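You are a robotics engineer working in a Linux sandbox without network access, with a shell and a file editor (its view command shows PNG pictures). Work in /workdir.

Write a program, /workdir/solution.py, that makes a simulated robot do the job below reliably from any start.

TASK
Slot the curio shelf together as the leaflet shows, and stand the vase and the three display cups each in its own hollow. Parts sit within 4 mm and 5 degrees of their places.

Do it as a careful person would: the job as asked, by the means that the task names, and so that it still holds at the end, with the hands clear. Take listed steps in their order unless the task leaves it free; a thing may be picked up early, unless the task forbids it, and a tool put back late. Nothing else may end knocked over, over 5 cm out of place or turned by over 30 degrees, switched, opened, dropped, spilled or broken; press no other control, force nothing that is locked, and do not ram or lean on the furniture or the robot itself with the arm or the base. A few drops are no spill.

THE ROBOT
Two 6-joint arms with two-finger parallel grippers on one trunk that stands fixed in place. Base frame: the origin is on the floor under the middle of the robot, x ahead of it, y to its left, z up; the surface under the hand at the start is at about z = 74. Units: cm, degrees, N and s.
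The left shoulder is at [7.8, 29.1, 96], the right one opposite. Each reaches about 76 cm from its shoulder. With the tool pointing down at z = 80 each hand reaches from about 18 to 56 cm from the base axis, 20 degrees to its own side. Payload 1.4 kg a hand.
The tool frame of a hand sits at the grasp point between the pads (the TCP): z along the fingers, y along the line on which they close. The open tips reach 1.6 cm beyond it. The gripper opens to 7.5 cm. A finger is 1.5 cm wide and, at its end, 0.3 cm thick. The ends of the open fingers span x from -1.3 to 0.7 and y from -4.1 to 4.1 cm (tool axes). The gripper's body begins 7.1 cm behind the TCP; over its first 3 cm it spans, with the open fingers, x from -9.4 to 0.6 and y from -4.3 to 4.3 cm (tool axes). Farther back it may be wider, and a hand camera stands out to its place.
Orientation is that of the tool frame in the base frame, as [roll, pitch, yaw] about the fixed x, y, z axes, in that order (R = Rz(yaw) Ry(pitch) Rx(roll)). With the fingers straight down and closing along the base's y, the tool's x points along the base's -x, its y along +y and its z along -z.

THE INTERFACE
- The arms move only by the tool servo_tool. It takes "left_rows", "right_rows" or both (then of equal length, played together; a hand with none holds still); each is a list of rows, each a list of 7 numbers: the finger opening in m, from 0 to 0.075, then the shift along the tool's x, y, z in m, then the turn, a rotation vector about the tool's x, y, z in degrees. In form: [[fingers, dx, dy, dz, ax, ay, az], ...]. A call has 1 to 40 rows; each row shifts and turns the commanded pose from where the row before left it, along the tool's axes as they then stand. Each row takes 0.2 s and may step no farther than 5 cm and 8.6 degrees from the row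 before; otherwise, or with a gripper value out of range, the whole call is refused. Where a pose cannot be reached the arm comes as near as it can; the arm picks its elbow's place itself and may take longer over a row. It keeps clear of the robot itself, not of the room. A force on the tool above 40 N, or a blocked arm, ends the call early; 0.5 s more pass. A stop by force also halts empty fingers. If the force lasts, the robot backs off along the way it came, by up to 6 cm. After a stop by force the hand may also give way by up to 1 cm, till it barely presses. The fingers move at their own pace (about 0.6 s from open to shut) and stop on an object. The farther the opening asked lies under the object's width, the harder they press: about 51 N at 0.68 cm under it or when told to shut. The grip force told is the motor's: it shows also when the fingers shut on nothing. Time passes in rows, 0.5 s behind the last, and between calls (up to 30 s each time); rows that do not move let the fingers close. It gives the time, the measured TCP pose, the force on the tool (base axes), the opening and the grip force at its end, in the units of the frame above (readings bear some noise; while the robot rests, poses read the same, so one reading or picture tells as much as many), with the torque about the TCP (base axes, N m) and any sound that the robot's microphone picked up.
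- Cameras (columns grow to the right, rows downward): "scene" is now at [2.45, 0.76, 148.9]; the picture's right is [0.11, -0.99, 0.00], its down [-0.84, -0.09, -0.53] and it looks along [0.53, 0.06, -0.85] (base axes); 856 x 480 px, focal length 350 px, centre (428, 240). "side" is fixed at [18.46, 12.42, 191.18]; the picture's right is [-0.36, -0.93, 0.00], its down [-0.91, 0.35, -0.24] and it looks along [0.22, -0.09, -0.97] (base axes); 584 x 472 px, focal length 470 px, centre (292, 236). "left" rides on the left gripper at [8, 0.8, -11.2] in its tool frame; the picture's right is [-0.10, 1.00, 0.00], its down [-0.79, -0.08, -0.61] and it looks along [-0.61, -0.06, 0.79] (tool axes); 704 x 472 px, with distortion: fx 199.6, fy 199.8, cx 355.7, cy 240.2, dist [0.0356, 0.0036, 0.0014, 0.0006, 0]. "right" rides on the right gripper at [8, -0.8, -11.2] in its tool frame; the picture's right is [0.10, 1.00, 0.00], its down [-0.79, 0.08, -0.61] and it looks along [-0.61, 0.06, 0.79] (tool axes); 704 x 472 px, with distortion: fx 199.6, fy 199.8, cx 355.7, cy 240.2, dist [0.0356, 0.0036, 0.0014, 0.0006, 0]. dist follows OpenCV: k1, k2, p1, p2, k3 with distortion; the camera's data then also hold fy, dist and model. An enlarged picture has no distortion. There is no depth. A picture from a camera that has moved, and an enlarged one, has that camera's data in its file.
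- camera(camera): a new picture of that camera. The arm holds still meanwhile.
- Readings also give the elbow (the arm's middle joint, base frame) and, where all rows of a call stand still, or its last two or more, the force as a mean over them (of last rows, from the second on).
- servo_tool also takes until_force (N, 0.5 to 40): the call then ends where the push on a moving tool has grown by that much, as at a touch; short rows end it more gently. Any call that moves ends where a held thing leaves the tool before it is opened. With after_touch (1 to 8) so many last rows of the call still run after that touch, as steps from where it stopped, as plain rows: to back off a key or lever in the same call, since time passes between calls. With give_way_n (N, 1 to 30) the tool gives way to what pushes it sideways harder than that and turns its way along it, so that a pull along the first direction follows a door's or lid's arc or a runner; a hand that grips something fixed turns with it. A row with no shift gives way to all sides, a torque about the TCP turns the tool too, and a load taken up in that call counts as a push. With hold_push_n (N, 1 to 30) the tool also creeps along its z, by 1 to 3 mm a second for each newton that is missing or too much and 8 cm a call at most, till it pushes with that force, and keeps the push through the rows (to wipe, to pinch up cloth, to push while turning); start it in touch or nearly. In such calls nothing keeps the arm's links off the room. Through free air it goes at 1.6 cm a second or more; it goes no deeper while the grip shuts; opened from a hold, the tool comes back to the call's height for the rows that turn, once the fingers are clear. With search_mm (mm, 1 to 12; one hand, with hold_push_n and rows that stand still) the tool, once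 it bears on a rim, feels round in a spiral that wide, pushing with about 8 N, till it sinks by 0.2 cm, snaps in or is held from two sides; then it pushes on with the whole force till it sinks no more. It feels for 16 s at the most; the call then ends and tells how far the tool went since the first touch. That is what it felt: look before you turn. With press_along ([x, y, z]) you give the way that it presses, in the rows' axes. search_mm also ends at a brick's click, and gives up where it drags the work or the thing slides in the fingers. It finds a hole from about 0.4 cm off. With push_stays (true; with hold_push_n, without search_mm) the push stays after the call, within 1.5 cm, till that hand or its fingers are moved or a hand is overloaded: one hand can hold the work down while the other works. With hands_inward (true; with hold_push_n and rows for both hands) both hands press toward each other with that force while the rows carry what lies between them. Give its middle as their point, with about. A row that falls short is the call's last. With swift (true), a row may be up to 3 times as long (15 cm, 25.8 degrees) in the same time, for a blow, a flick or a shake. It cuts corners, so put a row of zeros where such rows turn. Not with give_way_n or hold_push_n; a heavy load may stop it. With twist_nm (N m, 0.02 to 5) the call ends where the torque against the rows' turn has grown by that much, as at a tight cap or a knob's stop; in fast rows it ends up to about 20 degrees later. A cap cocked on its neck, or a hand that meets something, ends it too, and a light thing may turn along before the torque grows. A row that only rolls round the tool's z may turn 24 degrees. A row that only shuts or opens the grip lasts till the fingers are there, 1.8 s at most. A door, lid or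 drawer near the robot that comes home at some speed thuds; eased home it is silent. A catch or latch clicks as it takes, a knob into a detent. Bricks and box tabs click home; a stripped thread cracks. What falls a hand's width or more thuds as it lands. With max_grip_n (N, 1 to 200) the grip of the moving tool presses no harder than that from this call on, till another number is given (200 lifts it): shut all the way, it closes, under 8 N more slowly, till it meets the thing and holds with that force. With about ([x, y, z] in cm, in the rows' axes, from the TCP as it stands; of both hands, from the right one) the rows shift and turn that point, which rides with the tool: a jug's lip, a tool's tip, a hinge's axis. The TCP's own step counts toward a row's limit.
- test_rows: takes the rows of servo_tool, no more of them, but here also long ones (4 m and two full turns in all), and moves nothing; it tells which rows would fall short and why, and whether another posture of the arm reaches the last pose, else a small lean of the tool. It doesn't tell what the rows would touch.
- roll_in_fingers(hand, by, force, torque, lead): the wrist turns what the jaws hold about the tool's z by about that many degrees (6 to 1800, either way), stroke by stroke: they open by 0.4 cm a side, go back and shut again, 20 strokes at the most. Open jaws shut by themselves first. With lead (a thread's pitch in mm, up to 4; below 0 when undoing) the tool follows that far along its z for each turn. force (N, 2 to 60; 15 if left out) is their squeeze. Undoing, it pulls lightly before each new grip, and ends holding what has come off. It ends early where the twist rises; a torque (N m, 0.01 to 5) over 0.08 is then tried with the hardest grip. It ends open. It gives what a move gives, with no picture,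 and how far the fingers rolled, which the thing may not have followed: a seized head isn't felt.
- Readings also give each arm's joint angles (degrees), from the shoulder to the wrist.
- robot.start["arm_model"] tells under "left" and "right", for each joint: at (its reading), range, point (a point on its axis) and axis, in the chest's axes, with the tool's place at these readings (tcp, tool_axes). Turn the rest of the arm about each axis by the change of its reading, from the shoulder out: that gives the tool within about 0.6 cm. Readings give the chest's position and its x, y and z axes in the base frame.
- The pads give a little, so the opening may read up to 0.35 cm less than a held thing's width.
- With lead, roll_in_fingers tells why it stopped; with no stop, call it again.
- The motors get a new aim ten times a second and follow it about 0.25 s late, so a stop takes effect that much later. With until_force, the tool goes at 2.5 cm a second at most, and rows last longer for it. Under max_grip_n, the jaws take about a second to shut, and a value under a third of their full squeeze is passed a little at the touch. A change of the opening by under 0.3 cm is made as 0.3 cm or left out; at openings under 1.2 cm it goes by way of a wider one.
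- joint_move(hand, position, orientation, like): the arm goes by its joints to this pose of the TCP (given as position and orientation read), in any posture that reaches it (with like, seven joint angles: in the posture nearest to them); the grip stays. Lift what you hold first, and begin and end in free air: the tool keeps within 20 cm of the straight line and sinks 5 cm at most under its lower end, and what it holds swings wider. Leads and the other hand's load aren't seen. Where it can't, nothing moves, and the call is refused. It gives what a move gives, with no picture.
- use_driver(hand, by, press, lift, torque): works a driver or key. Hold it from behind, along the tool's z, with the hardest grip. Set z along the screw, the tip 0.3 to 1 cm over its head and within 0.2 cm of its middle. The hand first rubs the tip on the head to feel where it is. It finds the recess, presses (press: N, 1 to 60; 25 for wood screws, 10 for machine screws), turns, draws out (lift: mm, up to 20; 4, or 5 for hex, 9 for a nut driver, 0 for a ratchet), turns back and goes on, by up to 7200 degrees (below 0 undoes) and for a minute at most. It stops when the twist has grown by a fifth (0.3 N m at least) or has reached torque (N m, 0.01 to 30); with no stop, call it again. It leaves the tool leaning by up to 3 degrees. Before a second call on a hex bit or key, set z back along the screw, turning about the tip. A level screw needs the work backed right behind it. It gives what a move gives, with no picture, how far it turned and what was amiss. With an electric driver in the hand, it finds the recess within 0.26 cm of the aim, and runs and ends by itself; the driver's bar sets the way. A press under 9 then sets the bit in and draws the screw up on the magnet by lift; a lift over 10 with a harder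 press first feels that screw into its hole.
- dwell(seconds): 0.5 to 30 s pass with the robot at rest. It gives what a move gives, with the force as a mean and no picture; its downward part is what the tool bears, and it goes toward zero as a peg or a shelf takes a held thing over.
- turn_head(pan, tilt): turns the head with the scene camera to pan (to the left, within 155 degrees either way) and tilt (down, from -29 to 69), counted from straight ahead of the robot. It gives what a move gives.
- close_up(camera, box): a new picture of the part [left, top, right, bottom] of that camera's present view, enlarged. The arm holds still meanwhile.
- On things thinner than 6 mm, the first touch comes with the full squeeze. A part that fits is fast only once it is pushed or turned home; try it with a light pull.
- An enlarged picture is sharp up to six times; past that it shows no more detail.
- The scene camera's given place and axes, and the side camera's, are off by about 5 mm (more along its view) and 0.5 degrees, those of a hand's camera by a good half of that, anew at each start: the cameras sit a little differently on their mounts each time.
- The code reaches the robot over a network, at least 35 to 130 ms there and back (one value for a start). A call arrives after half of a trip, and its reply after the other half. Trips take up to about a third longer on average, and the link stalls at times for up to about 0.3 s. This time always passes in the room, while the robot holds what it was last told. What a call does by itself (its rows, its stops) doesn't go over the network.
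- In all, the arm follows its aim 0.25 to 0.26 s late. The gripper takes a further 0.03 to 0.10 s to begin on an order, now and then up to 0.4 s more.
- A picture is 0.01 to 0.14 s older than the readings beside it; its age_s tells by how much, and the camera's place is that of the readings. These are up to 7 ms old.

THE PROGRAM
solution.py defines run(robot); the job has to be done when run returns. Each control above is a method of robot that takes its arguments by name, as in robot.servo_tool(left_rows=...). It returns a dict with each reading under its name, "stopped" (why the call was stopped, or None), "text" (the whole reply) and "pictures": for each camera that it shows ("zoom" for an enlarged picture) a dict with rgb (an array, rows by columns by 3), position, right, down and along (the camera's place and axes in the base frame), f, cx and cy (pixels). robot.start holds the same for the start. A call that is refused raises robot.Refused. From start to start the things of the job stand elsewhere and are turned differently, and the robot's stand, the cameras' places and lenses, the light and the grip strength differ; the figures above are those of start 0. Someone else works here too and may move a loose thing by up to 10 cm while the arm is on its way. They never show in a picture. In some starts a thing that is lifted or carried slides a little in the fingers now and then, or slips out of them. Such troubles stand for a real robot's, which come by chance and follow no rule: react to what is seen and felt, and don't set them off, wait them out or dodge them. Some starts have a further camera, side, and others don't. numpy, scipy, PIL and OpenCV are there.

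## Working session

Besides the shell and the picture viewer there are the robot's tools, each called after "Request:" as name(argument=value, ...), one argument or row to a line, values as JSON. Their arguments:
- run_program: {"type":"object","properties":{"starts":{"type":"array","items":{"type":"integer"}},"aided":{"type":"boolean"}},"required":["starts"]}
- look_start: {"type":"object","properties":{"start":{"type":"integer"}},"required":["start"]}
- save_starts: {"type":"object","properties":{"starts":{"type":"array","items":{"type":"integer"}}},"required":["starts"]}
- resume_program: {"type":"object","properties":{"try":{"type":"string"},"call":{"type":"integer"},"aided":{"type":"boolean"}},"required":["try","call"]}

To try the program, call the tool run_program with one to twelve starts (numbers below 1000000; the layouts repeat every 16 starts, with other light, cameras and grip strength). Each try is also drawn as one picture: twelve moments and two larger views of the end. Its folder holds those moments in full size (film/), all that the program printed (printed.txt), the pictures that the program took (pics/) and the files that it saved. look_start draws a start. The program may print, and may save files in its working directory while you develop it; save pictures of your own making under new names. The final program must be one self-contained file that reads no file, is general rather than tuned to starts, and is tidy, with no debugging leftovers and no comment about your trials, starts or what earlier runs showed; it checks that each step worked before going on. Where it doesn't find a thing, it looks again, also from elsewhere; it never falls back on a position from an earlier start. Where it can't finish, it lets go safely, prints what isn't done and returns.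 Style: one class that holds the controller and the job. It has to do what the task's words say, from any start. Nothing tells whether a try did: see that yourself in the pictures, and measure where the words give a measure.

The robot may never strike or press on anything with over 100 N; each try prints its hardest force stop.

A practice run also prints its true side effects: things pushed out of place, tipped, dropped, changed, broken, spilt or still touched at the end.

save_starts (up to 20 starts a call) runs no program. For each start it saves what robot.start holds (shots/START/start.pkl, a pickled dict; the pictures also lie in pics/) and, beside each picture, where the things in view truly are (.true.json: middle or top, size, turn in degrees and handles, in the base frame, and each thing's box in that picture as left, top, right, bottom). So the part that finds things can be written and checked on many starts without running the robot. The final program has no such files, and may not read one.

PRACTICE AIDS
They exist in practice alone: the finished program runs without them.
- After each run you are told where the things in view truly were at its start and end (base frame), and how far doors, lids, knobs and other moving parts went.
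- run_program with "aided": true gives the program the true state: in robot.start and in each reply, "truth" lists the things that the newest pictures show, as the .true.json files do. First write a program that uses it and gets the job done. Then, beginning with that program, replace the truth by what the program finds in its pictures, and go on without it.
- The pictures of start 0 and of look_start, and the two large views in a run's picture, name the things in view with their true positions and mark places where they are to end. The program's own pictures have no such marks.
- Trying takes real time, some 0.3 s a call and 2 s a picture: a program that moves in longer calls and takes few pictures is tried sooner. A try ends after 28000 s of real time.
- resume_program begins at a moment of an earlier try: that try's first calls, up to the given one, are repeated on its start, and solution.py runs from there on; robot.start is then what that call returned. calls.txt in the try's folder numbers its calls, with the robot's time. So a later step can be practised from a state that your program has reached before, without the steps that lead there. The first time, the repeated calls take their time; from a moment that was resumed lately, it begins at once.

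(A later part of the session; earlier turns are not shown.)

```bash
cd /workdir; cat src/a_geometry.py src/b_shapes.py
```

```text
"""Slots the curio shelf together and stands the vase and the cups in their hollows.

Lengths are in cm and joint angles in degrees. A pose is a 4 x 4 matrix; a twist is a
shift followed by a rotation vector in radians. Most helpers also take stacks of them.
"""
from contextlib import suppress
from itertools import pairwise, product
from types import SimpleNamespace

import cv2
import numpy as np
from numpy.linalg import inv, norm
from scipy.linalg import block_diag
from scipy.optimize import nnls
from scipy.spatial import ConvexHull
from scipy.spatial.transform import Rotation

# ---------------------------------------------------------------------------- geometry

X, Y, Z = np.eye(3)
SAME = np.eye(4)
DEGREE = np.pi / 180
TABLE = 74.0


def unit(v):
    return v / np.maximum(norm(v, axis=-1, keepdims=True), 1e-12)


def dot(a, b):
    return (a * b).sum(-1)


def twist(v):
    v = np.array(v, float)
    pose = np.tile(SAME, v.shape[:-1] + (1, 1))
    turns = Rotation.from_rotvec(v[..., 3:].reshape(-1, 3)).as_matrix()
    pose[..., :3, :3] = turns.reshape(v.shape[:-1] + (3, 3))
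    pose[..., :3, 3] = v[..., :3]
    return pose


def untwist(pose):
    turns = Rotation.from_matrix(pose[..., :3, :3].reshape(-1, 3, 3)).as_rotvec()
    return np.concatenate([pose[..., :3, 3], turns.reshape(pose.shape[:-2] + (3,))], -1)


def nudged(pose, v):
    """The pose after a twist about its own origin, along the axes in which it is given."""
    moved = twist(v + np.zeros(pose.shape[:-2] + (6,)))
    moved[..., :3, :3] = moved[..., :3, :3] @ pose[..., :3, :3]
    moved[..., :3, 3] += pose[..., :3, 3]
    return moved


def offset(start, end):
    """The twist that nudges one pose to another."""
    step = end @ inv(start)
    step[..., :3, 3] = end[..., :3, 3] - start[..., :3, 3]
    return untwist(step)


def shift(x=0.0, y=0.0, z=0.0):
    return twist(np.stack(np.broadcast_arrays(x, y, z, 0, 0, 0), -1))


def turn(axis, degrees):
    return twist(np.multiply.outer(np.radians(degrees), np.r_[0, 0, 0, axis]))


def frame(axes, origin):
    """The pose with these columns, made exactly orthogonal."""
    u, _, v = np.linalg.svd(axes)
    return np.vstack([np.c_[u @ v, origin], SAME[3]])


def rotate(pose, vectors):
    return vectors @ np.swapaxes(pose[..., :3, :3], -1, -2)


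def carry(pose, points):
    return rotate(pose, points) + pose[..., None, :3, 3]


def heading(pose):
    return np.degrees(np.arctan2(pose[..., 1, 0], pose[..., 0, 0]))


def lean(pose):
    return np.degrees(np.arccos(np.clip(pose[..., 2, 2], -1, 1)))


def spread(shifts, degrees):
    """The covariance of a twist with these standard deviations."""
    return np.diag(np.r_[np.ones(3) * shifts, np.ones(3) * degrees * DEGREE] ** 2 + 1e-10)


def levered(covariance, lever):
    """The covariance of the same twists, told about a point this far from their centre."""
    change = np.eye(6)
    change[:3, 3:] = np.cross(np.eye(3), lever).T
    return change @ covariance @ change.T


# ---------------------------------------------------------------------------- the arms

SIDES = {"left": 1, "right": -1}
OTHER = {"left": "right", "right": "left"}
LOWEST = np.array([-148, -88, 2, -88, 2, -118.0])
HIGHEST = np.array([173, 118, 175, 88, 178, 118.0])
COMMAND_RANGE = LOWEST + [1, 1, 15, 1, 1, 1], HIGHEST - 1
PARKED = np.array([0, -10, 75, 50, 90, 0.0])
UPPER_ARM, FOREARM, ELBOW_BEND = 26.4, 25.22, 13.76
LEAST_BEND = 9
WRIST_LINK = 7.4
WRIST_TO_TOOL = np.array([4.32, 0, 16.68])
FRICTION = np.array([0.35, 0.9, 1.15, 0.75, 0.7, 0.7])
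STIFFNESS = np.array([140, 140, 140, 17.5, 17.5, 17.5])
RUN_UP = np.array([1.0, 1.0, 2.0, 2.0, 2.0, 2.0])
HAND_CENTRE = np.array([-4, 0, -12.0])


def joint_axes(sign):
    return np.array([-sign * Z, Y, Y, Y, -sign * X, -sign * Z])


def arm_frames(sign, joints):
    """The frames behind the six joints, then the tool's, in the chest's frame."""
    links = [shift(6, 30 * sign), shift(2), shift(z=UPPER_ARM),
             turn(Y, -ELBOW_BEND) @ shift(z=FOREARM) @ turn(Y, ELBOW_BEND),
             shift(z=WRIST_LINK) @ turn(X, 90 * sign), SAME]
    frames = [SAME]
    for k, axis in enumerate(joint_axes(sign)):
        frames.append(frames[-1] @ links[k] @ turn(axis, joints[..., k]))
    return np.stack(frames[1:] + [frames[-1] @ shift(*WRIST_TO_TOOL)], -3)


def arm_joints(sign, tool, least_bend):
    """The joint angles for a tool pose in the chest's frame, and the reach left over."""
    x, z = tool[..., :3, 0], tool[..., :3, 2]
    wrist = tool[..., :3, 3] - tool[..., :3, :3] @ WRIST_TO_TOOL - [6, 30 * sign, 0]
    outward = unit(wrist * [1, 1, 0])
    across = np.cross(Z, outward)
    pitch = np.arctan2(dot(z, outward), z[..., 2]) % (2 * np.pi)
    link = np.sin(pitch)[..., None] * outward + np.cos(pitch)[..., None] * Z
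    unrolled = np.cross(across, link)
    out = dot(wrist, outward) - 2 - WRIST_LINK * np.sin(pitch)
    up = wrist[..., 2] - WRIST_LINK * np.cos(pitch)
    span = np.hypot(out, up)
    bend = np.arccos(np.clip((span ** 2 - UPPER_ARM ** 2 - FOREARM ** 2)
                             / (2 * UPPER_ARM * FOREARM), -1, np.cos(least_bend * DEGREE)))
    shoulder = np.arctan2(out, up) - np.arctan2(FOREARM * np.sin(bend),
                                                UPPER_ARM + FOREARM * np.cos(bend))
    elbow = bend + ELBOW_BEND * DEGREE
    joints = [-sign * np.arctan2(outward[..., 1], outward[..., 0]), shoulder, elbow,
              pitch - shoulder - elbow, np.arccos(np.clip(-sign * dot(z, across), -1, 1)),
              -sign * np.arctan2(dot(np.cross(unrolled, x), z), dot(unrolled, x))]
    return np.degrees(np.stack(joints, -1)), UPPER_ARM + FOREARM - span


def jacobian(sign, frames, point):
    """The twist of a point on the hand for one degree of each joint, one row a joint."""
    axes = np.einsum("...kij,kj->...ki", frames[..., :6, :3, :3], joint_axes(sign))
    levers = point[..., None, :] - frames[..., :6, :3, 3]
    return np.concatenate([np.cross(axes, levers), axes], -1) * DEGREE


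def paced(sign, corners, speed):
    """Joint angles, one set a row, that ease along a line with these corners."""
    dense = np.vstack([np.linspace(a, b, 8, endpoint=False) for a, b in pairwise(corners)]
                      + [corners[-1]])
    tools = arm_frames(sign, dense)[:, -1]
    steps = offset(tools[:-1], tools[1:])
    effort = np.max([norm(steps[:, :3], axis=1), norm(steps[:, 3:], axis=1) / (1.9 * DEGREE),
                     np.abs(np.diff(dense, axis=0)).max(1) / 2.5], 0)
    effort = np.r_[0, np.cumsum(effort + 1e-9)]
    rows = np.arange(1, int(effort[-1] / speed) + 5)
    pace = np.minimum(np.minimum(rows / 2, rows[::-1] / 4), 1)
    return np.stack([np.interp(np.cumsum(pace) / pace.sum() * effort[-1], effort, angles)
                     for angles in dense.T], 1)


# ---------------------------------------------------------------------------- the kit

EDGE_STEP = 0.1
TENON = 1.4
THICKNESS = 1.2
ROUNDING = np.array([0.02, 0.05, 0.07])
HOLLOW_DEPTH = 0.3
HALF_TURN = turn(Z, 180)

# Mean and spread of redness, blueness and lightness, as logarithms against the table top.
COLOURS = {
    "table": ((0, 0, 0), (0.05, 0.04, 0.45)),
    "dark wood": ((0.22, -0.13, -1.1), (0.1, 0.1, 0.4)),
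    "red wood": ((0.47, -0.4, -0.8), (0.13, 0.16, 0.5)),
    "pale wood": ((0.04, -0.25, -0.15), (0.08, 0.12, 0.5)),
    "white": ((-0.03, 0.1, 0.2), (0.05, 0.05, 0.25)),
    "blue": ((-0.25, 0.55, -0.9), (0.2, 0.3, 0.7)),
    "yellow": ((0.22, -0.9, -0.65), (0.13, 0.35, 0.7)),
    "red": ((0.9, -0.4, -1.1), (0.3, 0.3, 0.7)),
}


def solid(corners):
    """A convex solid: its planes, and a ball around it."""
    corners = np.asarray(corners, float)
    centre = corners.mean(0)
    planes = np.unique(ConvexHull(corners).equations.round(5), axis=0)
    return planes, centre, norm(corners - centre, axis=1).max()


def block(low, high):
    return solid(list(product(*zip(low, high))))


def placed(pose, solids):
    back = inv(pose)
    return [(planes @ back, carry(pose, centre)[0], radius) for planes, centre, radius in solids]


def clearance(points, solids, enough=np.inf):
    """The distance of each point to the nearest solid, told up to `enough`."""
    flat = points.reshape(-1, 3)
    gap = np.full(len(flat), float(enough))
    for planes, centre, radius in solids:
        near = np.flatnonzero(dot(flat - centre, flat - centre) < (radius + enough) ** 2)
        outside = (planes[:, :3] @ flat[near].T + planes[:, 3:]).max(0)
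        gap[near] = np.minimum(gap[near], outside)
    return gap.reshape(points.shape[:-1])


def hidden(eye, points, solids):
    """Which of the points lie clearly behind a solid, seen from the eye."""
    rays = unit(points - eye)
    points = points - 0.3 * rays
    behind = np.zeros(len(points), bool)
    for planes, centre, radius in solids:
        tangent = np.sqrt(max(dot(centre - eye, centre - eye) - radius ** 2, 0)) or -np.inf
        near = np.flatnonzero(rays @ (centre - eye) > tangent)
        start = planes[:, :3] @ eye + planes[:, 3] + 0.03
        change = (points[near] - eye) @ planes[:, :3].T + 1e-9
        crossing = -start / change
        enters = np.where(change < 0, crossing, 0).max(1, initial=0)
        behind[near] |= enters < np.where(change > 0, crossing, 1).min(1, initial=1)
    return behind


def edge(start, end, faces, widths=(9, 9)):
    """Samples of an edge: point, direction, the two faces' normals and their widths.

    The direction's length is the sample's weight; the few of a short edge count for more."""
    start, end = np.array(start, float), np.array(end, float)
    way, length = unit(end - start), norm(end - start)
    along = np.arange(0.12, length - 0.1, EDGE_STEP)[:, None]
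    weight = np.clip(np.sqrt(3 / length), 0.5, 2)
    return np.c_[start + along * way, np.tile(np.r_[weight * way, *faces, *widths], (len(along), 1))]


def ring(centre, radius, normal):
    angle = np.arange(0, 2 * np.pi, EDGE_STEP / radius)[:, None]
    spokes = np.cos(angle) * Y + np.sin(angle) * np.cross(normal, Y)
    return np.c_[centre + radius * spokes, np.cross(normal, spokes),
                 np.tile(np.r_[normal, normal, 9, 9], (len(angle), 1))]


def border(corners, normal):
    return [edge(a, b, (normal, normal)) for a, b in zip(corners, np.roll(corners, 1, 0))]


def slab(size, colour, slots=(), hollow=None, feet=0):
    """A board or block, with slots at these places along it and a hollow (place, radius)."""
    half, axes, edges = np.array(size) / 2, np.eye(3), []
    body = half - feet / 2 * Z
    for k, s, t in product(range(3), (-1, 1), (-1, 1)):
        i, j = (k + 1) % 3, (k + 2) % 3
        middle, reach = half - body + body * (s * axes[i] + t * axes[j]), body * axes[k]
        edges.append(edge(middle - reach, middle + reach, (s * axes[i], t * axes[j]),
                          (size[j], size[i])))
    mouth = np.array([[-1, -1, 0], [1, -1, 0], [1, 1, 0], [-1, 1, 0]]) * [0.65, 1.65, 0]
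    for x, side in product(slots, (1,) if feet else (1, -1)):
        edges += border(mouth + [x, 0, side * half[2]], side * Z)
    if hollow:
        edges.append(ring(np.array([hollow[0], 0, half[2]]), hollow[1], Z))
    rim = [(x, y, 1) for x in np.linspace(-1, 1, 6) for y in (-1, 1)] + [(-1, 0, 1), (1, 0, 1)]
    return SimpleNamespace(
        half=half, colour=colour, edges=np.vstack(edges), solids=[block(-half, half)],
        inside=np.vstack([rim * (half - [0.7, 0.7, 0.3]), rim * half * [0.8, 0.65, 0.7]]),
        outside=rim * (half + [1.3, 1.3, -0.3]),
        cloud=np.vstack([rim * half, rim * half * [1, 1, -1]]))


def upright(body, holes):
    """A plate with rounded edges and a chamfered tenon at each end."""
    shoulder, edges, solids = body / 2, [], [block((-0.6, -2.9, -body / 2), (0.6, 2.9, body / 2))]
    neck, tip = shoulder + TENON - 0.3, shoulder + TENON
    face, side, end = np.array([0.6, 2.9, shoulder]) - ROUNDING
    for s in (-1, 1):
        edges += [ring(np.array([0.6 * s, 0, z]), 1.1, s * X) for z in holes]
        edges += [edge((face * s, side * t, -end), (face * s, side * t, end),
                       (s * X, t * Y), (5.8, 1.2)) for t in (-1, 1)]
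    for s, up in product((-1, 1), (-1, 1)):
        z0, z1, z2 = up * end, up * neck, up * tip
        bevel_x, bevel_y = unit(1.2 * s * X + up * Z), unit(1.2 * s * Y + up * Z)
        edges += [
            edge((-face, side * s, z0), (face, side * s, z0), (s * Y, up * Z), (body, 1.3)),
            edge((0.35 * s, -1.35, z2), (0.35 * s, 1.35, z2), (bevel_x, up * Z), (0.2, 0.2)),
            edge((-0.35, 1.35 * s, z2), (0.35, 1.35 * s, z2), (bevel_y, up * Z), (0.2, 0.2)),
            edge((0.6 * s, -1.6, z1), (0.6 * s, 1.6, z1), (bevel_x, s * X), (0.2, 0.2))]
        for t in (-1, 1):
            x, faces = face * t, (t * X, s * Y)
            edges += [edge((x, 1.6 * s, z0), (x, side * s, z0), (t * X, up * Z), (body, 1.2)),
                      edge((x, 1.6 * s, z0), (x, 1.6 * s, z1), faces, (3.2, 1.2)),
                      edge((x, 1.6 * s, z1), (0.35 * t, 1.35 * s, z2),
                           (unit(1.2 * t * X + up * Z), bevel_y), (0.2, 0.2))]
    corners = np.array(list(product((-1, 1), repeat=3)))
    solids.append(solid(np.vstack([corners * [0.6, 1.6, neck], corners * [0.35, 1.35, tip]])))
    rim = [(0, y, z) for z in np.linspace(-1, 1, 4) for y in (-1, 1)]
    half = np.array([0.6, 2.9, tip])
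    return SimpleNamespace(
        half=half, colour="red wood", edges=np.vstack(edges), solids=solids,
        inside=np.vstack([rim * np.array([0, 2.2, shoulder - 0.6]), [Z * neck, -Z * neck]]),
        outside=rim * (half + 1.3),
        cloud=np.vstack([corners * [0.6, 2.9, shoulder], corners * [0.4, 1.4, tip], rim * half * 0.6]))


def vessel(profile, colour, waist=None):
    """A round thing from its (radius, height) profile; convex above and below the waist."""
    profile = np.array(profile, float) - [0, np.max(profile, 0)[1] / 2]
    arc = np.r_[0, np.cumsum(norm(np.diff(profile, axis=0), axis=1))]
    fine = np.stack([np.interp(np.arange(0, arc[-1], 0.04), arc, p) for p in profile.T], 1)
    slope = unit(np.gradient(cv2.GaussianBlur(fine, (1, 7), 0, borderType=cv2.BORDER_REPLICATE),
                             axis=0))

    def spun(section, count):
        turns = turn(Z, np.linspace(0, 360, count + 1))
        return rotate(turns, np.insert(section, 1, 0, axis=1))

    pieces = [profile[1:-1]] if waist is None else [profile[1:waist + 1], profile[waist:-1]]
    radius, top = profile.max(0)
    return SimpleNamespace(
        half=np.array([radius, radius, top]), colour=colour, edges=None,
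        surface=np.concatenate([spun(fine, 90), spun(slope[:, ::-1] * [1, -1], 90)], -1),
        solids=[solid(spun(np.r_[p[:-1:2], p[-1:]], 10).reshape(-1, 3)) for p in pieces],
        inside=spun(profile[2:-1:2] * [0.55, 0.9], 4)[1:].reshape(-1, 3),
        outside=spun(np.array([[radius + 1.6, 0]]), 8)[1:].reshape(-1, 3),
        cloud=spun(profile[1:-1:2], 8)[1:].reshape(-1, 3))


def leaflet():
    """The folded card that stands behind the plinth."""
    half = np.array([21.1, 9.65, 13.05])
    face = np.array([[-1, -1, -1], [1, -1, -1], [1, 0.58, 1], [-1, 0.58, 1]]) * half
    rim = np.vstack([np.linspace(a, b, 6) for a, b in zip(face, np.roll(face, 1, 0))])
    middle = face.mean(0)
    return SimpleNamespace(
        half=half, colour="white", edges=np.vstack(border(face, unit(Z - 1.7 * Y))),
        solids=[solid(np.vstack([face, face[:2] * [1, -1, 1]]))], cloud=rim,
        inside=middle + (rim - middle) * 0.96, outside=middle + (rim - middle) * 1.06)


CUP = [(1.1, 0), (1.34, 0), (1.36, 0.21), (1.6, 0.32), (1.96, 0.61), (2.22, 1.04), (2.34, 1.6),
       (2.4, 2.3), (2.52, 2.62), (2.56, 2.78), (2.46, 2.88), (2.33, 2.92), (2.18, 2.85), (2.08, 2.63)]
VASE = [(1.3, 0), (1.65, 0), (1.75, 0.4), (2.07, 1.71), (2.41, 3.1), (2.48, 4.7), (2.2, 5.7),
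        (1.05, 7.3), (1.02, 8.2), (1.03, 9.0), (1.33, 9.46), (1.26, 9.6), (1.0, 9.6)]
POSTS = [f"short upright {k}" for k in range(1, 6)]
UPRIGHTS = POSTS + ["tall upright"]
BOARDS = ["long board", "medium board", "short board"]
VESSELS = ["blue cup", "yellow cup", "red cup", "vase"]
ONE_WAY = ["plinth", "long board", "medium board"]
SHAPES = {
    "leaflet": leaflet(),
    "plinth": slab((33, 11, 2.6), "dark wood", (-13.5, 0.5, 13.5), (7, 2), feet=0.6),
    "rack": slab((18, 17, 2), "pale wood"),
    "long board": slab((23, 5.8, 1.2), "red wood", (-9.5, -5.2, 4.8, 9.5), (-0.2, 1.75)),
    "medium board": slab((18, 5.8, 1.2), "red wood", (-7, 1, 7), (-3.3, 1.75)),
    "short board": slab((15, 5.8, 1.2), "red wood", (-5, 5), (0, 1.75)),
    "tall upright": upright(13.2, (-3.3, 3.3)),
    **dict.fromkeys(POSTS, upright(6, (0,))),
    **{f"{colour} cup": vessel(CUP, colour) for colour in ("blue", "yellow", "red")},
    "vase": vessel(VASE, "white", waist=7),
}

# The leaflet's steps: the part, where its underside's middle goes in the plinth's frame,
# and the steps on which it rests.
STEPS = [
    ("short upright", -13.5, -0.1, ()), ("short upright", 0.5, -0.1, ()),
    ("tall upright", 13.5, -0.1, ()),
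    ("medium board", -6.5, 7.3, (0, 1)),
    ("blue cup", -9.8, 8.5 - HOLLOW_DEPTH, (3,)), ("vase", 7, 0.9, ()),
    ("short upright", -5.5, 7.1, (3,)),
    ("long board", 4, 14.5, (2, 6)),
    ("yellow cup", 3.8, 15.7 - HOLLOW_DEPTH, (7,)),
    ("short upright", -1.2, 14.3, (7,)), ("short upright", 8.8, 14.3, (7,)),
    ("short board", 3.8, 21.7, (9, 10)),
    ("red cup", 3.8, 22.9 - HOLLOW_DEPTH, (11,)),
]


def parts_for(step):
    return POSTS if STEPS[step][0] == "short upright" else [STEPS[step][0]]


def seat(step):
    """The pose of a step's part in the plinth's frame."""
    return shift(STEPS[step][1], 0, STEPS[step][2] + SHAPES[parts_for(step)[0]].half[2])


def rack_seats(name):
    return shift(*np.transpose(list(product((-6, 0, 6), (-4.8, 4.8)))), 1 - TENON + SHAPES[name].half[2])


def feet(name):
    """The points of a part that have to meet their slots, tenons or hollow."""
    length, _, half = SHAPES[name].half
    aside = X * (length - 2) if name in BOARDS else Y * 1.6 * (name in UPRIGHTS)
    return np.array([aside, -aside]) - half * Z


def rests(name):
    """The ways in which a part can rest on the table: its pose there and the yaws to try."""
    half = SHAPES[name].half
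    standing, lying = shift(z=half[2]), shift(z=half[0]) @ turn(Y, 90)
    if name == "leaflet":
        return [(standing, range(-124, -54, 2))]
    if name == "vase":
        return [(standing, [0]), (lying, range(0, 360, 15))]
    if name in VESSELS:
        return [(standing, [0])]
    return [(lying if name in UPRIGHTS else standing, range(0, 180, 5))]


def safe_rests(name):
    """The poses in which a part can be set down on the table, the steadiest first."""
    rest = rests(name)[0][0]
    if name in VESSELS:
        return [rest]
    on_edge = shift(z=SHAPES[name].half[1]) @ turn(X, [90, -90])
    return [rest, rest @ (HALF_TURN if name in UPRIGHTS else turn(X, 180)), *on_edge]


# The hand in the tool's frame: one finger with its pad at y = 0, the body and the camera.
FINGERTIP = 1.6
FINGER = np.array([(-0.9, 0, 1.6), (0.7, 0, 1.6), (-0.9, 0.3, 1.6), (0.7, 0.3, 1.6),
                   (-10.2, 0, -5.6), (0.9, 0, -5.6), (-10.2, 2.3, -5.6), (0.9, 2.3, -5.6),
                   (-9.4, 0, -7.1), (0.6, 2.3, -7.1), (0.6, 0, -7.1), (-9.4, 2.3, -7.1)])
FINGER_SOLIDS = {side: [solid(FINGER * [1, side, 1])] for side in (-1, 1)}
HAND_SOLIDS = [block((-9.4, -4.3, -10.1), (0.6, 4.3, -7.1)),
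               block((-7.6, -3.3, -19), (-1, 3.3, -10))]
CAMERA_SOLIDS = [block((7.3, -2, -13.8), (10.3, 2, -10.8)), block((-1, -1.3, -13.5), (8, 1.3, -11.5))]
LINK_SOLIDS = [block((-3.5, -3.5, -3), (3.5, 3.5, UPPER_ARM + 3))]
WRIST_SOLIDS = [block((-10, -3.3, 4), (3, 3.3, 10.6))]
CHEST_SOLIDS = [block((-15, -41, -10), (15.8, 41, -6.3))]
MAST_SOLIDS = [block((-8, -4, -7), (4, 4, 60))]


# Balls that fill the hand: their centres, the side to which each opens, and their radii.
FINGER_BALLS = [(-0.7, 1.45, 0.15), (0.5, 1.45, 0.15), (-2, 0, 0.35), (0.4, 0, 0.35),
                (-4, -2.3, 0.65), (-1.8, -2.3, 0.65), (0.2, -2.3, 0.65), (-6.6, -4, 0.9),
                (-0.1, -4, 0.9)] + [(x, -5.9, 1.15) for x in (-9, -6, -3, -0.3)]
BALL_CENTRES, BALL_SIDES, BALL_RADII = np.hsplit(np.array(
    [(x, side * r, z, side, r) for x, z, r in FINGER_BALLS for side in (-1, 1)]
    + [(x, y, -8.6, 0, 1.7) for x in (-7.8, -4.4, -1) for y in (-2.7, 0, 2.7)]
    + [(-4.3, 0, -13, 0, 3.5), (1, 0, -12.5, 0, 1.3), (4.5, 0, -12.5, 0, 1.3),
       (8.8, -0.7, -12.3, 0, 1.5), (8.8, 0.7, -12.3, 0, 1.5)]), [3, 4])
WRIST_BALLS = np.array([(0, 0, WRIST_LINK), (-6.5, 0, WRIST_LINK)])
ARM_RADII = np.r_[BALL_RADII[:, 0], np.full(7, 4.3)]
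ARM_MARGINS = np.r_[0.5 + 0.13 * norm(BALL_CENTRES - FINGERTIP * Z, axis=1), np.full(7, 3.5)]
WIDE_OPEN = 7.5


def hand_balls(opening):
    return BALL_CENTRES + np.multiply.outer(opening, BALL_SIDES * Y / 2)


def hand_solids(opening):
    return HAND_SOLIDS + [s for side, finger in FINGER_SOLIDS.items()
                          for s in placed(shift(y=side * opening / 2), finger)]


def symmetries(name):
    """The turns that leave a part looking the same."""
    if name in VESSELS:
        return turn(Z, np.arange(0, 360, 20))
    if name in UPRIGHTS:
        return np.array([SAME, HALF_TURN, turn(X, 180), turn(Y, 180)])
    return np.array([SAME] if name in ONE_WAY else [SAME, HALF_TURN])


def grips(turns, points, yaws, tilts, beyond, width, opening, cost=0.0):
    """Grips from above on the part turned in these ways, with the fingertips reaching
    `beyond` each point. A positive tilt lowers the side of the hand that has the camera."""
    found = []
    for turned, point, yaw, tilt in product(turns, points, yaws, tilts):
        corner = 0 if beyond else 0.8 * abs(np.sin(tilt * DEGREE))
        pose = (turned @ shift(*(point + corner * Z)) @ turn(Z, yaw) @ turn(Y, 180 - tilt)
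                @ shift(0.1 + 0.2 * beyond, 0, beyond - FINGERTIP))
        found.append(SimpleNamespace(pose=pose, width=width, opening=opening, cost=(
            cost + ((tilt - 12) / 50) ** 2 + (point[0] / 9) ** 2)))
    return found


def regripped(grip, pose):
    return SimpleNamespace(**{**vars(grip), "pose": pose})


def grips_for(name):
    """The tool poses, in the part's frame, in which a hand can hold it."""
    length, _, top = SHAPES[name].half
    flat = range(-35, 41, 10)
    if name in BOARDS:
        wall = 1.85 if name == "short board" else 1.35
        return (grips([SAME], [(x, 0, -0.4) for x in (-4, -2, 0, 2, 4)], (0, 180), flat, 0,
                      5.8, WIDE_OPEN)
                + grips(turn(X, [90, -90]), [(x, 0, 1.6) for x in (-2.5, 0, 2.5)], (0, 180),
                        range(-30, 46, 15), 1.3, THICKNESS, 3.6)
                + grips([SAME, HALF_TURN], [(length - wall / 2, 0, -0.3)], (90, 270),
                        range(5, 46, 10), 0, wall, wall + 0.9, cost=2))
    if name in UPRIGHTS:
        turns = symmetries(name)
        return (grips(turns, [(0, 0, top - 2.3)], (90,), range(-30, 81, 10), 1.2, THICKNESS, 3.6)
                + grips(turns @ turn(Y, 90), [(x, 0, -0.4) for x in (2.6 - top, 0, top - 2.6)], (0,),
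                        flat, 0, 5.8, WIDE_OPEN, cost=1))
    if name == "vase":
        return grips([SAME], [(0, 0, top - 0.3)], range(0, 360, 10), range(-20, 81, 10), 0.9, 2.6, 5)
    return grips([SAME], [(0, 0, top - 0.2)], range(0, 360, 20), range(-20, 79, 7), 1.2, 5.1, 7)


def clashes(givers, takers):
    """For each pair of grips on one part, the cost of the two hands' nearness."""
    def gaps(holders, others):
        ways = np.array([g.pose for g in others])[:, None] @ shift(z=[0, -2.5, -5])
        balls = carry(ways, hand_balls([[g.opening] for g in others]))
        return np.array([(clearance(balls, placed(g.pose, hand_solids(g.opening) + CAMERA_SOLIDS), 6)
                          - BALL_RADII.T).min((1, 2)) for g in holders])

    gap = np.minimum(gaps(givers, takers), gaps(takers, givers).T)
    return np.where(gap > 0.9, 2 * np.maximum(1 - gap / 3, 0), np.inf)


GRIPS = {name: grips_for(name) for name in BOARDS + UPRIGHTS + VESSELS}
```

```bash
cd /workdir; cat src/c_vision.py; cat src/f_arms.py src/g_plan.py
```

```text
# ---------------------------------------------------------------------------- pictures

CAMERA_MOUNTS = {
    side: frame(np.array([[-0.0975 * s, 0.9952, 0], [-0.787, -0.077 * s, -0.612],
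                          [-0.609, -0.0597 * s, 0.791]]).T, [8, 0.8 * s, -11.2])
    for side, s in SIDES.items()}
DIRECTIONS = 12


def picture_pose(picture):
    return frame(np.c_[picture["right"], picture["down"], picture["along"]], picture["position"])


def make_view(camera, picture):
    """A picture without distortion, with its gradients relative to the local brightness."""
    smooth = cv2.GaussianBlur(picture["rgb"].astype(np.float32), (0, 0), 1.0)
    gain = 1 / (cv2.blur(smooth.mean(2), (7, 7)) + 25)[..., None]
    return SimpleNamespace(
        camera=camera, rgb=picture["rgb"], f=picture["f"], size=np.array(smooth.shape[1::-1]),
        centre=np.array([picture["cx"], picture["cy"]]) - 0.5, edge_maps=None,
        gx=cv2.Sobel(smooth, -1, 1, 0, scale=1 / 8) * gain,
        gy=cv2.Sobel(smooth, -1, 0, 1, scale=1 / 8) * gain)


def pixels(view, points):
    return view.centre + view.f * points[..., :2] / np.maximum(points[..., 2:], 1e-3)


def lookup(image, spots):
    """The image's values at these pixels; beyond its border those at the border."""
    columns = np.clip(spots[..., 0] + 0.5, 0, image.shape[1] - 1).astype(int)
    rows = np.clip(spots[..., 1] + 0.5, 0, image.shape[0] - 1).astype(int)
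    return image[rows, columns]


def tints(rgb):
    red, green, blue = np.moveaxis(np.log(cv2.GaussianBlur(rgb.astype(np.float32), (0, 0), 2) + 5), -1, 0)
    return np.dstack([red - green, blue - (red + green) / 2, (red + green + blue) / 3])


def likeness(tint, colour):
    mean, deviation = np.float32(COLOURS[colour])
    return np.exp(-0.5 * (((tint - mean) / deviation) ** 2).sum(-1))


def outline(shape, eye, focal):
    """Points and directions of the shape's edges that face an eye, all in the shape's frame."""
    if shape.edges is None:
        grid = shape.surface
        facing = dot(eye - grid[..., :3], grid[..., 3:])
        found = []
        for a, b in ((np.s_[:-1], np.s_[1:]), (np.s_[:, :-1], np.s_[:, 1:])):
            flips = facing[a] * facing[b] < 0
            share = (facing[a][flips] / (facing[a][flips] - facing[b][flips]))[:, None]
            found.append(grid[a][flips] * (1 - share) + grid[b][flips] * share)
        points, normals = np.hsplit(np.vstack(found), 2)
        return points, unit(np.cross(normals, eye - points))
    edges = shape.edges
    rays = eye - edges[:, :3]
    first, second = dot(edges[:, 6:9], rays), dot(edges[:, 9:12], rays)
    narrower = np.minimum(first * edges[:, 12], second * edges[:, 13]) * focal / dot(rays, rays)
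    shown = ((first > 0) != (second > 0)) | ((first > 0) & (narrower > 3))
    return edges[shown, :3], edges[shown, 3:6]


def image_normals(view, pose, points, directions):
    """The pixels of edge points and the edges' normals there; pose leads to the camera."""
    spots = pixels(view, carry(pose, points))
    way = unit(pixels(view, carry(pose, points + 0.01 * directions)) - spots)
    return spots, way[:, ::-1] * [-1, 1]


def edge_candidates(view, spots, normals, reach):
    """The four strongest parallel edges within reach of each spot: offsets and weights."""
    steps = np.arange(-reach - 1, reach + 2, dtype=np.float32)
    gx = gy = 0
    for aside in (-2, 0, 2):
        starts = spots + aside * normals[:, ::-1] * [1, -1]
        where = (starts[:, None] + steps[:, None] * normals[:, None]).astype(np.float32)
        gx = gx + cv2.remap(view.gx, where, None, cv2.INTER_LINEAR) / 3
        gy = gy + cv2.remap(view.gy, where, None, cv2.INTER_LINEAR) / 3
    nx, ny = normals.T[..., None, None]
    across, along = norm(gx * nx + gy * ny, axis=2), norm(gx * ny - gy * nx, axis=2)
    before, here, after = across[:, :-2], across[:, 1:-1], across[:, 2:]
    strength = np.where((here > before) & (here >= after), here - 2 * along[:, 1:-1], 0)
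    vertex = 0.5 * (before - after) / np.minimum(before - 2 * here + after, -1e-9)
    best = np.argsort(-strength, axis=1)[:, :4]
    return (np.take_along_axis(steps[1:-1] + np.clip(vertex, -0.5, 0.5), best, 1),
            np.take_along_axis(np.clip((strength - 0.012) / 0.04, 0, 1), best, 1))


def edge_maps(view):
    """For each direction, every pixel's distance to an edge that runs that way."""
    if view.edge_maps is None:
        xx, xy, yy = [cv2.GaussianBlur(dot(a, b), (0, 0), 0.8) for a, b in
                      ((view.gx, view.gx), (view.gx, view.gy), (view.gy, view.gy))]
        size, angle = 4000 * np.sqrt(np.hypot(xx - yy, 2 * xy)), np.arctan2(2 * xy, xx - yy) / 2
        found = cv2.Canny((size * np.cos(angle)).astype(np.int16),
                          (size * np.sin(angle)).astype(np.int16), 80, 140, L2gradient=True) > 0
        masks = [found & (np.cos(2 * (angle - k * np.pi / DIRECTIONS)) > np.cos(32 * DEGREE))
                 for k in range(DIRECTIONS)]
        view.edge_maps = np.stack([cv2.distanceTransform(np.uint8(~m), cv2.DIST_L2, 3) for m in masks])
    return view.edge_maps


def edge_search(view, pose, points, directions, covariance, rng):
    """A random search for the motions (pose @ motion) that lay the edges best on the picture."""
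    maps, scale = edge_maps(view), np.linalg.cholesky(covariance)
    spots, normals = image_normals(view, pose, points, directions)
    bins = np.round(np.arctan2(normals[:, 1], normals[:, 0]) / np.pi * DIRECTIONS).astype(int)

    def moved(trials):
        return pixels(view, carry(pose @ twist(trials @ scale.T), points))

    def score(trials, tolerance):
        u, v = np.moveaxis(np.clip(moved(trials) + 0.5, 0, view.size - 1).astype(int), -1, 0)
        agreement = 1 / (1 + (maps[bins % DIRECTIONS, v, u] / tolerance) ** 2)
        return np.average(agreement, -1, norm(directions, axis=1)) - 0.004 * dot(trials, trials)

    trials = np.vstack([np.zeros(6), rng.normal(size=(2000, 6))])
    tolerance = max(2.0, np.median(norm(moved(trials[:50]) - spots, axis=-1)) / 4)
    trials = trials[np.argsort(-score(trials, tolerance))[:24]]
    for step in 0.4 * 0.68 ** np.arange(7):
        brood = trials[:, None] + step * rng.normal(size=(len(trials), 800 // len(trials), 6))
        brood[:, 0] = trials
        scores = score(brood, tolerance)
        best = np.argsort(-scores.max(1))[:max(4, int(0.7 * len(trials)))]
        trials, tolerance = brood[best, scores.argmax(1)[best]], max(1.5, 0.75 * tolerance)
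    places = moved(trials)
    distinct = [k for k in range(len(trials))
                if all(norm(places[k] - places[j], axis=1).mean() > 2 for j in range(k))]
    return twist(trials[distinct] @ scale.T)



    # ------------------------------------------------------------------ the arms

    def new_arm(self, side):
        """An arm's state: its readings, the readings aimed at and the angles commanded for that."""
        joints = np.delete(self.reading[f"{side}_joint angles"], 2)
        return SimpleNamespace(sign=SIDES[side], joints=joints, aim=joints, command=joints,
                               way=np.zeros(6), run_up=np.zeros(6), opening=WIDE_OPEN, grip=None,
                               parked=False, snags=[], bias=np.zeros(len(BIAS_DOUBT)),
                               doubt=BIAS_DOUBT.copy())

    @staticmethod
    def joint_errors(side, joints, bias):
        """By how much the joints truly stand off these readings."""
        frames = arm_frames(SIDES[side], joints)
        centre = carry(frames[..., -1, :, :], HAND_CENTRE[None])[..., 0, :]
        return bias[..., :6] + bias[..., 6:12] * jacobian(SIDES[side], frames, centre)[..., 2] / DEGREE

    def hand_model(self, side, joints, bias):
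        """Where the hand truly is at these readings."""
        tool = arm_frames(SIDES[side], joints + self.joint_errors(side, joints, bias))[..., -1, :, :]
        trim = np.broadcast_to(bias[..., 15:], tool.shape[:-2] + (6,))
        return nudged(shift(*bias[..., 12:15].T) @ self.chest @ tool, trim)

    def update_hand(self, side):
        self.put(side, self.hand_model(side, self.arms[side].joints, self.arms[side].bias))

    def hand_doubt(self, side):
        """The covariance of the hand's pose, and how that pose hangs on the arm's biases."""
        arm, step = self.arms[side], 1e-4
        varied = self.hand_model(side, arm.joints, arm.bias + step * np.eye(len(arm.bias)))
        slopes = offset(self.hand_model(side, arm.joints, arm.bias), varied).T / step
        return slopes @ arm.doubt @ slopes.T, slopes

    def learn_hand(self, side, covariance):
        """Takes the hand's pose, as just fitted to pictures, into the arm's biases."""
        arm, (expected, slopes) = self.arms[side], self.hand_doubt(side)
        gain = arm.doubt @ slopes.T @ inv(expected)
        arm.bias += gain @ offset(self.hand_model(side, arm.joints, arm.bias), self.pose(side))
        arm.bias[15:] += offset(self.hand_model(side, arm.joints, arm.bias), self.pose(side))
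        arm.doubt -= gain @ (expected - covariance) @ gain.T
        arm.doubt[15:, 15:] += HAND_PLAY / 6

    def stand(self, side):
        """The frame from which the arm truly works."""
        return shift(*self.arms[side].bias[12:15]) @ self.chest

    def true_joints(self, side, hands):
        """The true joint angles for these poses of the hand, and the reach left over."""
        bias = self.arms[side].bias
        return arm_joints(SIDES[side], inv(self.stand(side)) @ nudged(hands, -bias[15:]),
                          LEAST_BEND + max(bias[2], 0))

    def joints_for(self, side, hands):
        """The readings at which the hand is truly at these poses, or as near as it gets."""
        joints = wanted = self.true_joints(side, hands)[0]
        for _ in range(2):
            joints = wanted - self.joint_errors(side, joints, self.arms[side].bias)
        return np.clip(joints, LOWEST + 2, HIGHEST - 2)

    def note(self, reply):
        self.reading = reply
        for side, arm in self.arms.items():
            arm.joints = np.delete(reply[f"{side}_joint angles"], 2)
            self.update_hand(side)

    def send(self, side, aims, rest, friction=1, **options):
        """Leads an arm through these readings, commanding ahead of them by the joints' friction.
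        Tells why it stopped short, if it did."""
        arm = self.arms[side]
        commands, arm.parked = [arm.command], False
        for aim in aims:
            way = friction * np.clip(arm.way + (aim - arm.aim) / 0.1, -1, 1)
            command = np.clip(commands[-1] + aim - arm.aim + FRICTION * (way - arm.way), *COMMAND_RANGE)
            step = offset(*arm_frames(arm.sign, np.array([commands[-1], command]))[:, -1])
            parts = 1 + int(max(norm(step[:3]) / 4.5, norm(step[3:]) / (8 * DEGREE)))
            commands += list(np.linspace(commands[-1], command, parts + 1)[1:])
            arm.aim, arm.way, arm.command = aim, way, command
        tools = arm_frames(arm.sign, np.array(commands + commands[-1:] * rest))[:, -1]
        steps = untwist(inv(tools[:-1]) @ tools[1:]).round(9)
        rows = np.c_[np.full(len(steps), arm.opening / 100), steps[:, :3] / 100, steps[:, 3:] / DEGREE]
        for end in range((len(rows) - 1) % 40 + 1, len(rows) + 1, 40):
            self.note(self.robot.servo_tool(**{f"{side}_rows": rows[max(end - 40, 0):end].tolist()},
                                            **options))
            if self.reading["stopped"] or "out of reach" in self.reading["text"]:
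                arm.aim, arm.command, arm.way = arm.joints, arm.joints, np.zeros(6)
                return self.reading["stopped"] or "out of reach"
        return None

    def play(self, side, aims, rest=3, trust=0.0, **options):
        """Moves an arm through these readings; if it meets something, it goes back a little.

        This share of what the readings lag at the end is allowed for from then on."""
        arm = self.arms[side]
        trail = np.vstack([arm.aim, *aims])
        reason = self.send(side, aims, rest, **options)
        if not reason:
            arm.aim = arm.aim + trust * (arm.joints - arm.aim)
            return
        trail = trail[norm(trail - arm.joints, axis=1).argmin()::-1]
        if len(trail) > 1 and (self.holds(side) or not self.family(side)):
            places = arm_frames(arm.sign, trail)[:, -1, :3, 3]
            near = np.cumsum(norm(np.diff(places, axis=0), axis=1)) < 5
            self.send(side, paced(arm.sign, [arm.aim, *trail[1:2 + near.sum()]], 1), 2)
        raise Trouble(f"the {side} arm stopped: {reason}")

    def set_fingers(self, side, opening, **options):
        self.arms[side].opening = opening
        if self.send(side, [], 2, **options):
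            self.play(side, [], 2, **options)

    def holds(self, side):
        return abs(self.reading[f"{side}_width"] - self.arms[side].grip.width) < 0.7

    def follow(self, side, motions):
        """The readings that move the hand from where it is aimed, the first motion being none."""
        arm = self.arms[side]
        line = self.joints_for(side, motions @ self.hand_model(side, arm.aim, arm.bias))
        return line + arm.aim - line[0]

    def glide(self, side, way, speed=0.7, trust=1.0):
        """Shifts the hand in a straight line."""
        line = self.follow(side, shift(*np.outer(way, np.linspace(0, 1, 5))))
        self.play(side, paced(SIDES[side], line, speed), trust=trust)

    def slopes(self, side, point):
        """The twist of a point that the hand carries for one degree of each joint."""
        arm = self.arms[side]
        return jacobian(arm.sign, self.stand(side) @ arm_frames(arm.sign, arm.joints + arm.bias[:6]), point)

    def sink(self, side, point, depth):
        """Lowers a point without turning any joint back, which friction would make inexact."""
        arm, leeway = self.arms[side], np.r_[0.03, 0.03, 0.1, np.radians([0.5, 0.5, 0.25])]
        turns, _ = nnls((self.slopes(side, point) / leeway).T * arm.way, np.r_[-depth * Z, 0, 0, 0] / leeway)
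        self.play(side, paced(arm.sign, [arm.aim, arm.aim + turns * arm.way], 0.4))

    def bear_down(self, side, motions, point, force):
        """Plays small motions while a force straight down on a point grows, then relaxes."""
        arm, time = self.arms[side], np.linspace(0, 1, len(motions))[:, None]
        give = -self.slopes(side, point)[:, 2] / DEGREE / STIFFNESS
        give *= min(force, 8 / np.abs(give).max())
        self.play(side, self.follow(side, motions) + np.minimum(4 * time, 1) * (arm.joints - arm.aim)
                  + time * give)
        self.play(side, paced(arm.sign, [arm.aim, arm.joints], 2), trust=1, friction=0)

    def run_up(self, side, goal, before):
        """Readings near `before` from which every joint has some way to turn to the goal.

        They are chosen so that the fingertips and the load swing least. A joint keeps its side
        if it can, so that a second approach takes out what friction left of the first."""
        arm = self.arms[side]
        sides = np.array(list(product((1, -1), repeat=6)))
        options = goal + sides * np.maximum(np.abs(before - goal), RUN_UP)
        points = np.vstack([FINGERTIP * Z, self.cargo(side)])
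        places = carry(arm_frames(arm.sign, np.vstack([before, options]))[:, -1], points)
        swing = norm((places[1:] - places[0]) * [1, 1, 0.6], axis=-1).max(1)
        best = np.argmin(swing + 0.3 * (sides != arm.run_up).any(1)
                         + 2 * np.clip(sides * (goal - before) / RUN_UP, 0, 1).sum(1))
        arm.run_up = sides[best]
        return options[best]

    def move(self, side, hand, way):
        """Brings the hand to rest at a pose, heading this way."""
        arm = self.arms[side]
        far = np.abs(self.joints_for(side, hand) - arm.aim).max() > 12
        if far:
            arm.run_up = np.zeros(6)
            arm.bias[15:] = arm.doubt[15:] = arm.doubt[:, 15:] = 0
            arm.doubt[15:, 15:] = HAND_PLAY
        goal, before = self.joints_for(side, shift(*np.outer(way, [0, -2.5])) @ hand)
        before = self.run_up(side, goal, before)
        corners = self.path(side, before) if far else [arm.aim, before]
        run_in = 1 - np.linspace(1, 0, 9)[:, None] ** 2
        self.play(side, np.vstack([paced(arm.sign, corners, 2.8), before + run_in * (goal - before)]),
                  trust=1 if far else 0.75)

    def travel(self, side, joints):
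        self.play(side, paced(SIDES[side], self.path(side, joints), 3), trust=1)

    def park(self, side):
        """Lifts an arm out of the way and out of the head's view."""
        if not self.arms[side].parked:
            self.travel(side, PARKED)
            self.arms[side].parked = True

    # ------------------------------------------------------------------ planning

    def arm_balls(self, side, joints, opening):
        """The centres of balls that fill the hand, the forearm and the wrist, at true angles."""
        frames = self.stand(side) @ arm_frames(SIDES[side], joints)
        elbow, forearm_end = (frames[..., k, None, :3, 3] for k in (2, 3))
        return np.concatenate([carry(frames[..., -1, :, :], hand_balls(opening)),
                               elbow + np.linspace(0, 1, 5)[:, None] * (forearm_end - elbow),
                               carry(frames[..., 3, :, :], WRIST_BALLS)], -2)

    def strain(self, side, hands, slack=0):
        """The joint angles for hand poses, and a cost that grows toward the arm's limits."""
        joints, spare = self.true_joints(side, hands)
        margin = np.minimum(joints - LOWEST, HIGHEST - joints).min(-1)
        cost = (np.exp((9 - np.maximum(margin, 9)) / 6) + 3 * np.exp(-np.maximum(spare, 0) / 2)
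                + np.maximum(-spare, 0))
        return joints, np.where((margin > 9) & (spare + slack > 0.2), cost, np.inf)

    def awkwardness(self, side, parts, holds, obstacles, stations):
        """For each part pose and grip, the cost of working there; endless where the arm can't."""
        hands = parts[:, None] @ [g.pose for g in holds]
        up, back, slack = np.transpose(stations)
        joints, costs = self.strain(side, shift(z=up) @ hands[:, :, None] @ shift(z=-back), slack)
        costs = costs.max(-1)
        for snag in self.arms[side].snags:
            costs += np.exp(-((offset(snag, hands) / np.repeat([10, 15 * DEGREE], 3)) ** 2).sum(-1))
        reached = np.nonzero(np.isfinite(costs))
        openings = np.array([[g.opening] for g in holds])[reached[1]]
        gaps = clearance(self.arm_balls(side, joints[reached], openings), obstacles, 7.5) - ARM_RADII
        crowding = (np.maximum(1 - gaps.min(1) / ARM_MARGINS, 0) ** 2).sum(1)
        costs[reached] += np.where((gaps / ARM_MARGINS).min((1, 2)) > 0.15, crowding, np.inf)
        return costs

    def taking_costs(self, name, extra=()):
        """For each hand, the cost of taking a part where it lies by each of its grips."""
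        own = np.array([g.cost for g in GRIPS[name]])
        stations = TAKING_LOW if name in BOARDS else TAKING
        return {side: own + self.awkwardness(side, self.pose(name)[None], GRIPS[name],
                                             self.obstacles(side, [name]) + list(extra), stations)[0]
                for side in SIDES}

    def headroom(self, side, name, grip):
        """From how high over its way a hand can take a first look at a part that it is to take."""
        heights = [] if self.parent[name] in SIDES else [5, 2.5]
        return next((up for up in heights if np.isfinite(self.awkwardness(
            side, self.pose(name)[None], [grip], self.obstacles(side, [name]), [(up, 4.5, 3), (up, 7.5, 4)]))), 0)

    def placing_costs(self, side, name, poses, holds, slotted):
        """For each of these poses of a part and each grip, the cost of putting it there."""
        return self.awkwardness(side, poses, holds, self.obstacles(side, [name]),
                                SLOTTING if slotted and name not in VESSELS else SETTING_DOWN)

    def in_reach(self, name, extra=()):
        return np.isfinite(list(self.taking_costs(name, extra).values())).any()

    def present_grip(self, name):
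        """The grip in which a hand holds a part, as last seen."""
        return regripped(self.arms[self.parent[name]].grip, inv(self.local[name]))

    def free_spot(self, name):
        """Where a hand can put its part aside: the rack or the bare table, and the pose there."""
        side, shape = self.parent[name], SHAPES[name]
        obstacles = self.obstacles(side, [name])
        room = cv2.distanceTransform(self.bare, cv2.DIST_L2, 3)
        ground = TABLE_GRID[::2, ::2][room[::2, ::2] > 2.5]
        ground = ground[np.argsort(norm(ground[:, :2] - HANDY, axis=1))[:400]]
        options = []
        if name in UPRIGHTS and "rack" in self.local:
            seats = np.array([pose for _, base, pose in self.seats_for(name) if base == "rack"])
            poses = (self.pose("rack") @ seats.reshape(-1, 1, 4, 4) @ symmetries(name)).reshape(-1, 4, 4)
            options.append(("rack", poses, 0))
        for rest in safe_rests(name):
            poses = (shift(*ground.T)[:, None] @ turn(Z, np.arange(0, 360, 15)) @ rest).reshape(-1, 4, 4)
            points = carry(poses, shape.cloud)
            gaps = np.minimum(lookup(room, (points - TABLE_GRID[0, 0])[..., 1::-1]),
                              clearance(points, obstacles[1:], 4)).min(1)
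            options.append((None, poses[gaps > 1.2], (4 - gaps[gaps > 1.2]) ** 2 / 3))
        for base, poses, crowding in options:
            costs = (self.placing_costs(side, name, poses, [self.present_grip(name)], base)[:, 0]
                     + norm(poses[:, :2, 3] - HANDY, axis=1) / 15 + crowding)
            spots = []
            while len(spots) < 10 and np.isfinite(costs).any():
                best = poses[costs.argmin()]
                spots.append((costs.min() + 2 * min(self.onward_cost(name, best), 20), best))
                apart = offset(best, poses)
                costs[norm(apart[:, :3], axis=1) < 7 if name in VESSELS else norm(apart[:, 3:], axis=1) < 0.4] = np.inf
            if spots:
                return base, inv(self.pose(base)) @ min(spots, key=lambda spot: spot[0])[1]
        raise Trouble(f"there is no free spot for the {name}")

    def onward_cost(self, name, pose):
        """The cost of bringing a held part to its place, once it has been put down here."""
        steps = [step for step in self.open_steps() if name in parts_for(step)]
        if not steps or "plinth" not in self.local:
            return 0
        held = self.local[name], self.parent[name]
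        self.put(name, pose)
        cost = self.plan(name, self.pose("plinth") @ seat(steps[0])).cost
        self.put(name, *held)
        return cost

    def meeting(self, name, side, given, taken):
        """The cheapest pose of a part at which it can pass from this hand to the other."""
        count, rng = 1200, np.random.default_rng(1)
        turns = rng.normal(size=(count, 3)) * ([0, 0, 3] if name in VESSELS else 1.6)
        parts = twist(np.c_[rng.uniform((28, -14, 88), (42, 14, 108), (count, 3)), turns])
        arms = (side, given), (OTHER[side], taken)
        ways = [self.strain(s, parts[:, None] @ g.pose @ shift(z=[0, -7])) for s, g in arms]
        costs = sum(cost.max(1) + ((joints[:, 0, 4:] - [90, 0]) ** 2).sum(1) / 130 ** 2
                    for joints, cost in ways) + (parts[:, 2, 3] - 88) / 25
        best = np.argsort(costs)[:40]
        ours, theirs = [self.arm_balls(s, joints[best], g.opening)
                        for (s, g), (joints, _) in zip(arms, ways)]
        obstacles = self.obstacles(side, [name])
        gaps = [(clearance(centres, obstacles, 10) - ARM_RADII).min((1, 2)) for centres in (ours, theirs)]
        gaps += [(norm(a[:, 0, -7:, None] - b[:, 0, None], axis=-1) - ARM_RADII[-1] - ARM_RADII).min((1, 2))
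                 for a, b in ((ours, theirs), (theirs, ours))]
        gap = np.min(gaps, 0)
        costs = costs[best] + np.where(gap > 2.5, np.maximum(1 - gap / 6, 0) * 2, np.inf)
        return costs.min(), parts[best[costs.argmin()]]

    def plan(self, name, target):
        """The best way to bring a part to its target: the hand and grip that take it or hold
        it, and for a hand-over the other hand's grip and the pose at which they meet."""
        holds, holder = GRIPS[name], self.parent[name]
        if holder in SIDES:
            firsts, taking = [self.present_grip(name)], {holder: np.zeros(1)}
        else:
            firsts, taking = holds, self.taking_costs(name)

        def placing(side, candidates):
            return self.placing_costs(side, name, target @ symmetries(name), candidates, True).min(0)

        plans = []
        for side, costs in taking.items():
            costs = costs + placing(side, firsts)
            plans.append(SimpleNamespace(cost=costs.min(), side=side, grip=firsts[costs.argmin()],
                                         next_grip=None))
        for side, costs in taking.items():
            if min(p.cost for p in plans) < costs.min() + HAND_OVER_COST + 1.5:
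                continue
            some = np.argsort(costs)[:min(40, np.isfinite(costs).sum())]
            if len(some):
                onward = [g.cost for g in holds] + placing(OTHER[side], holds)
                pairs = costs[some, None] + clashes([firsts[k] for k in some], holds) + onward
                for i, k in zip(*np.unravel_index(np.argsort(pairs, None)[:150], pairs.shape)):
                    if pairs[i, k] + HAND_OVER_COST + 1.5 < min(p.cost for p in plans):
                        cost, where = self.meeting(name, side, firsts[some[i]], holds[k])
                        plans.append(SimpleNamespace(
                            cost=pairs[i, k] + HAND_OVER_COST + cost, side=side, grip=firsts[some[i]],
                            next_grip=holds[k], meeting=where))
        return min(plans, key=lambda p: p.cost)

    def path(self, side, goal):
        """Corners, in joint angles, of a short way to the goal that keeps well clear of things."""
        arm, cargo = self.arms[side], self.cargo(side)
        obstacles = self.obstacles(side, self.family(side)) + self.arm_solids(OTHER[side])

        def corners(joints):
            raised = joints + np.outer([0, 0.12, 0.25, 0.5, 1], (PARKED - joints) * [0, 1, 1, 1, 0, 0])
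            tool = self.hand_model(side, joints, arm.bias)
            shifts = np.array([(0, 0, 6), (0, 0, 13), (0, 0, 22), (-8, 0, 3), (-15, 0, 7),
                               (0, 9 * arm.sign, 5), -10 * tool[:3, 2]])
            moved, costs = self.strain(side, shift(*shifts.T) @ tool)
            return np.vstack([raised, moved[np.isfinite(costs)] - arm.bias[:6]])

        def cost(starts, ends):
            joints = np.linspace(starts, ends, 20, axis=-2)
            tools = self.hand_model(side, joints, arm.bias)
            balls = self.arm_balls(side, joints + arm.bias[:6], self.reading[f"{side}_width"])
            gaps = np.minimum((clearance(balls, obstacles, 9) - ARM_RADII).min(-1),
                              clearance(carry(tools, cargo), obstacles, 5).min(-1, initial=5))
            length = norm((ends - starts) * [1, 1, 0.7, 0.5, 0.4, 0.3], axis=-1)
            return length * (1 + (np.maximum(4.5 - gaps, 0) ** 4).mean(-1) / 3) + 500 * (gaps < 0).sum(-1)

        firsts, lasts = corners(arm.aim), corners(goal)
        total = (cost(*np.broadcast_arrays(arm.aim, firsts))[:, None] + cost(*np.broadcast_arrays(lasts, goal))
                 + cost(*np.broadcast_arrays(firsts[:, None], lasts)))
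        first, last = np.unravel_index(total.argmin(), total.shape)
        return [arm.aim, firsts[first], lasts[last], goal]
```

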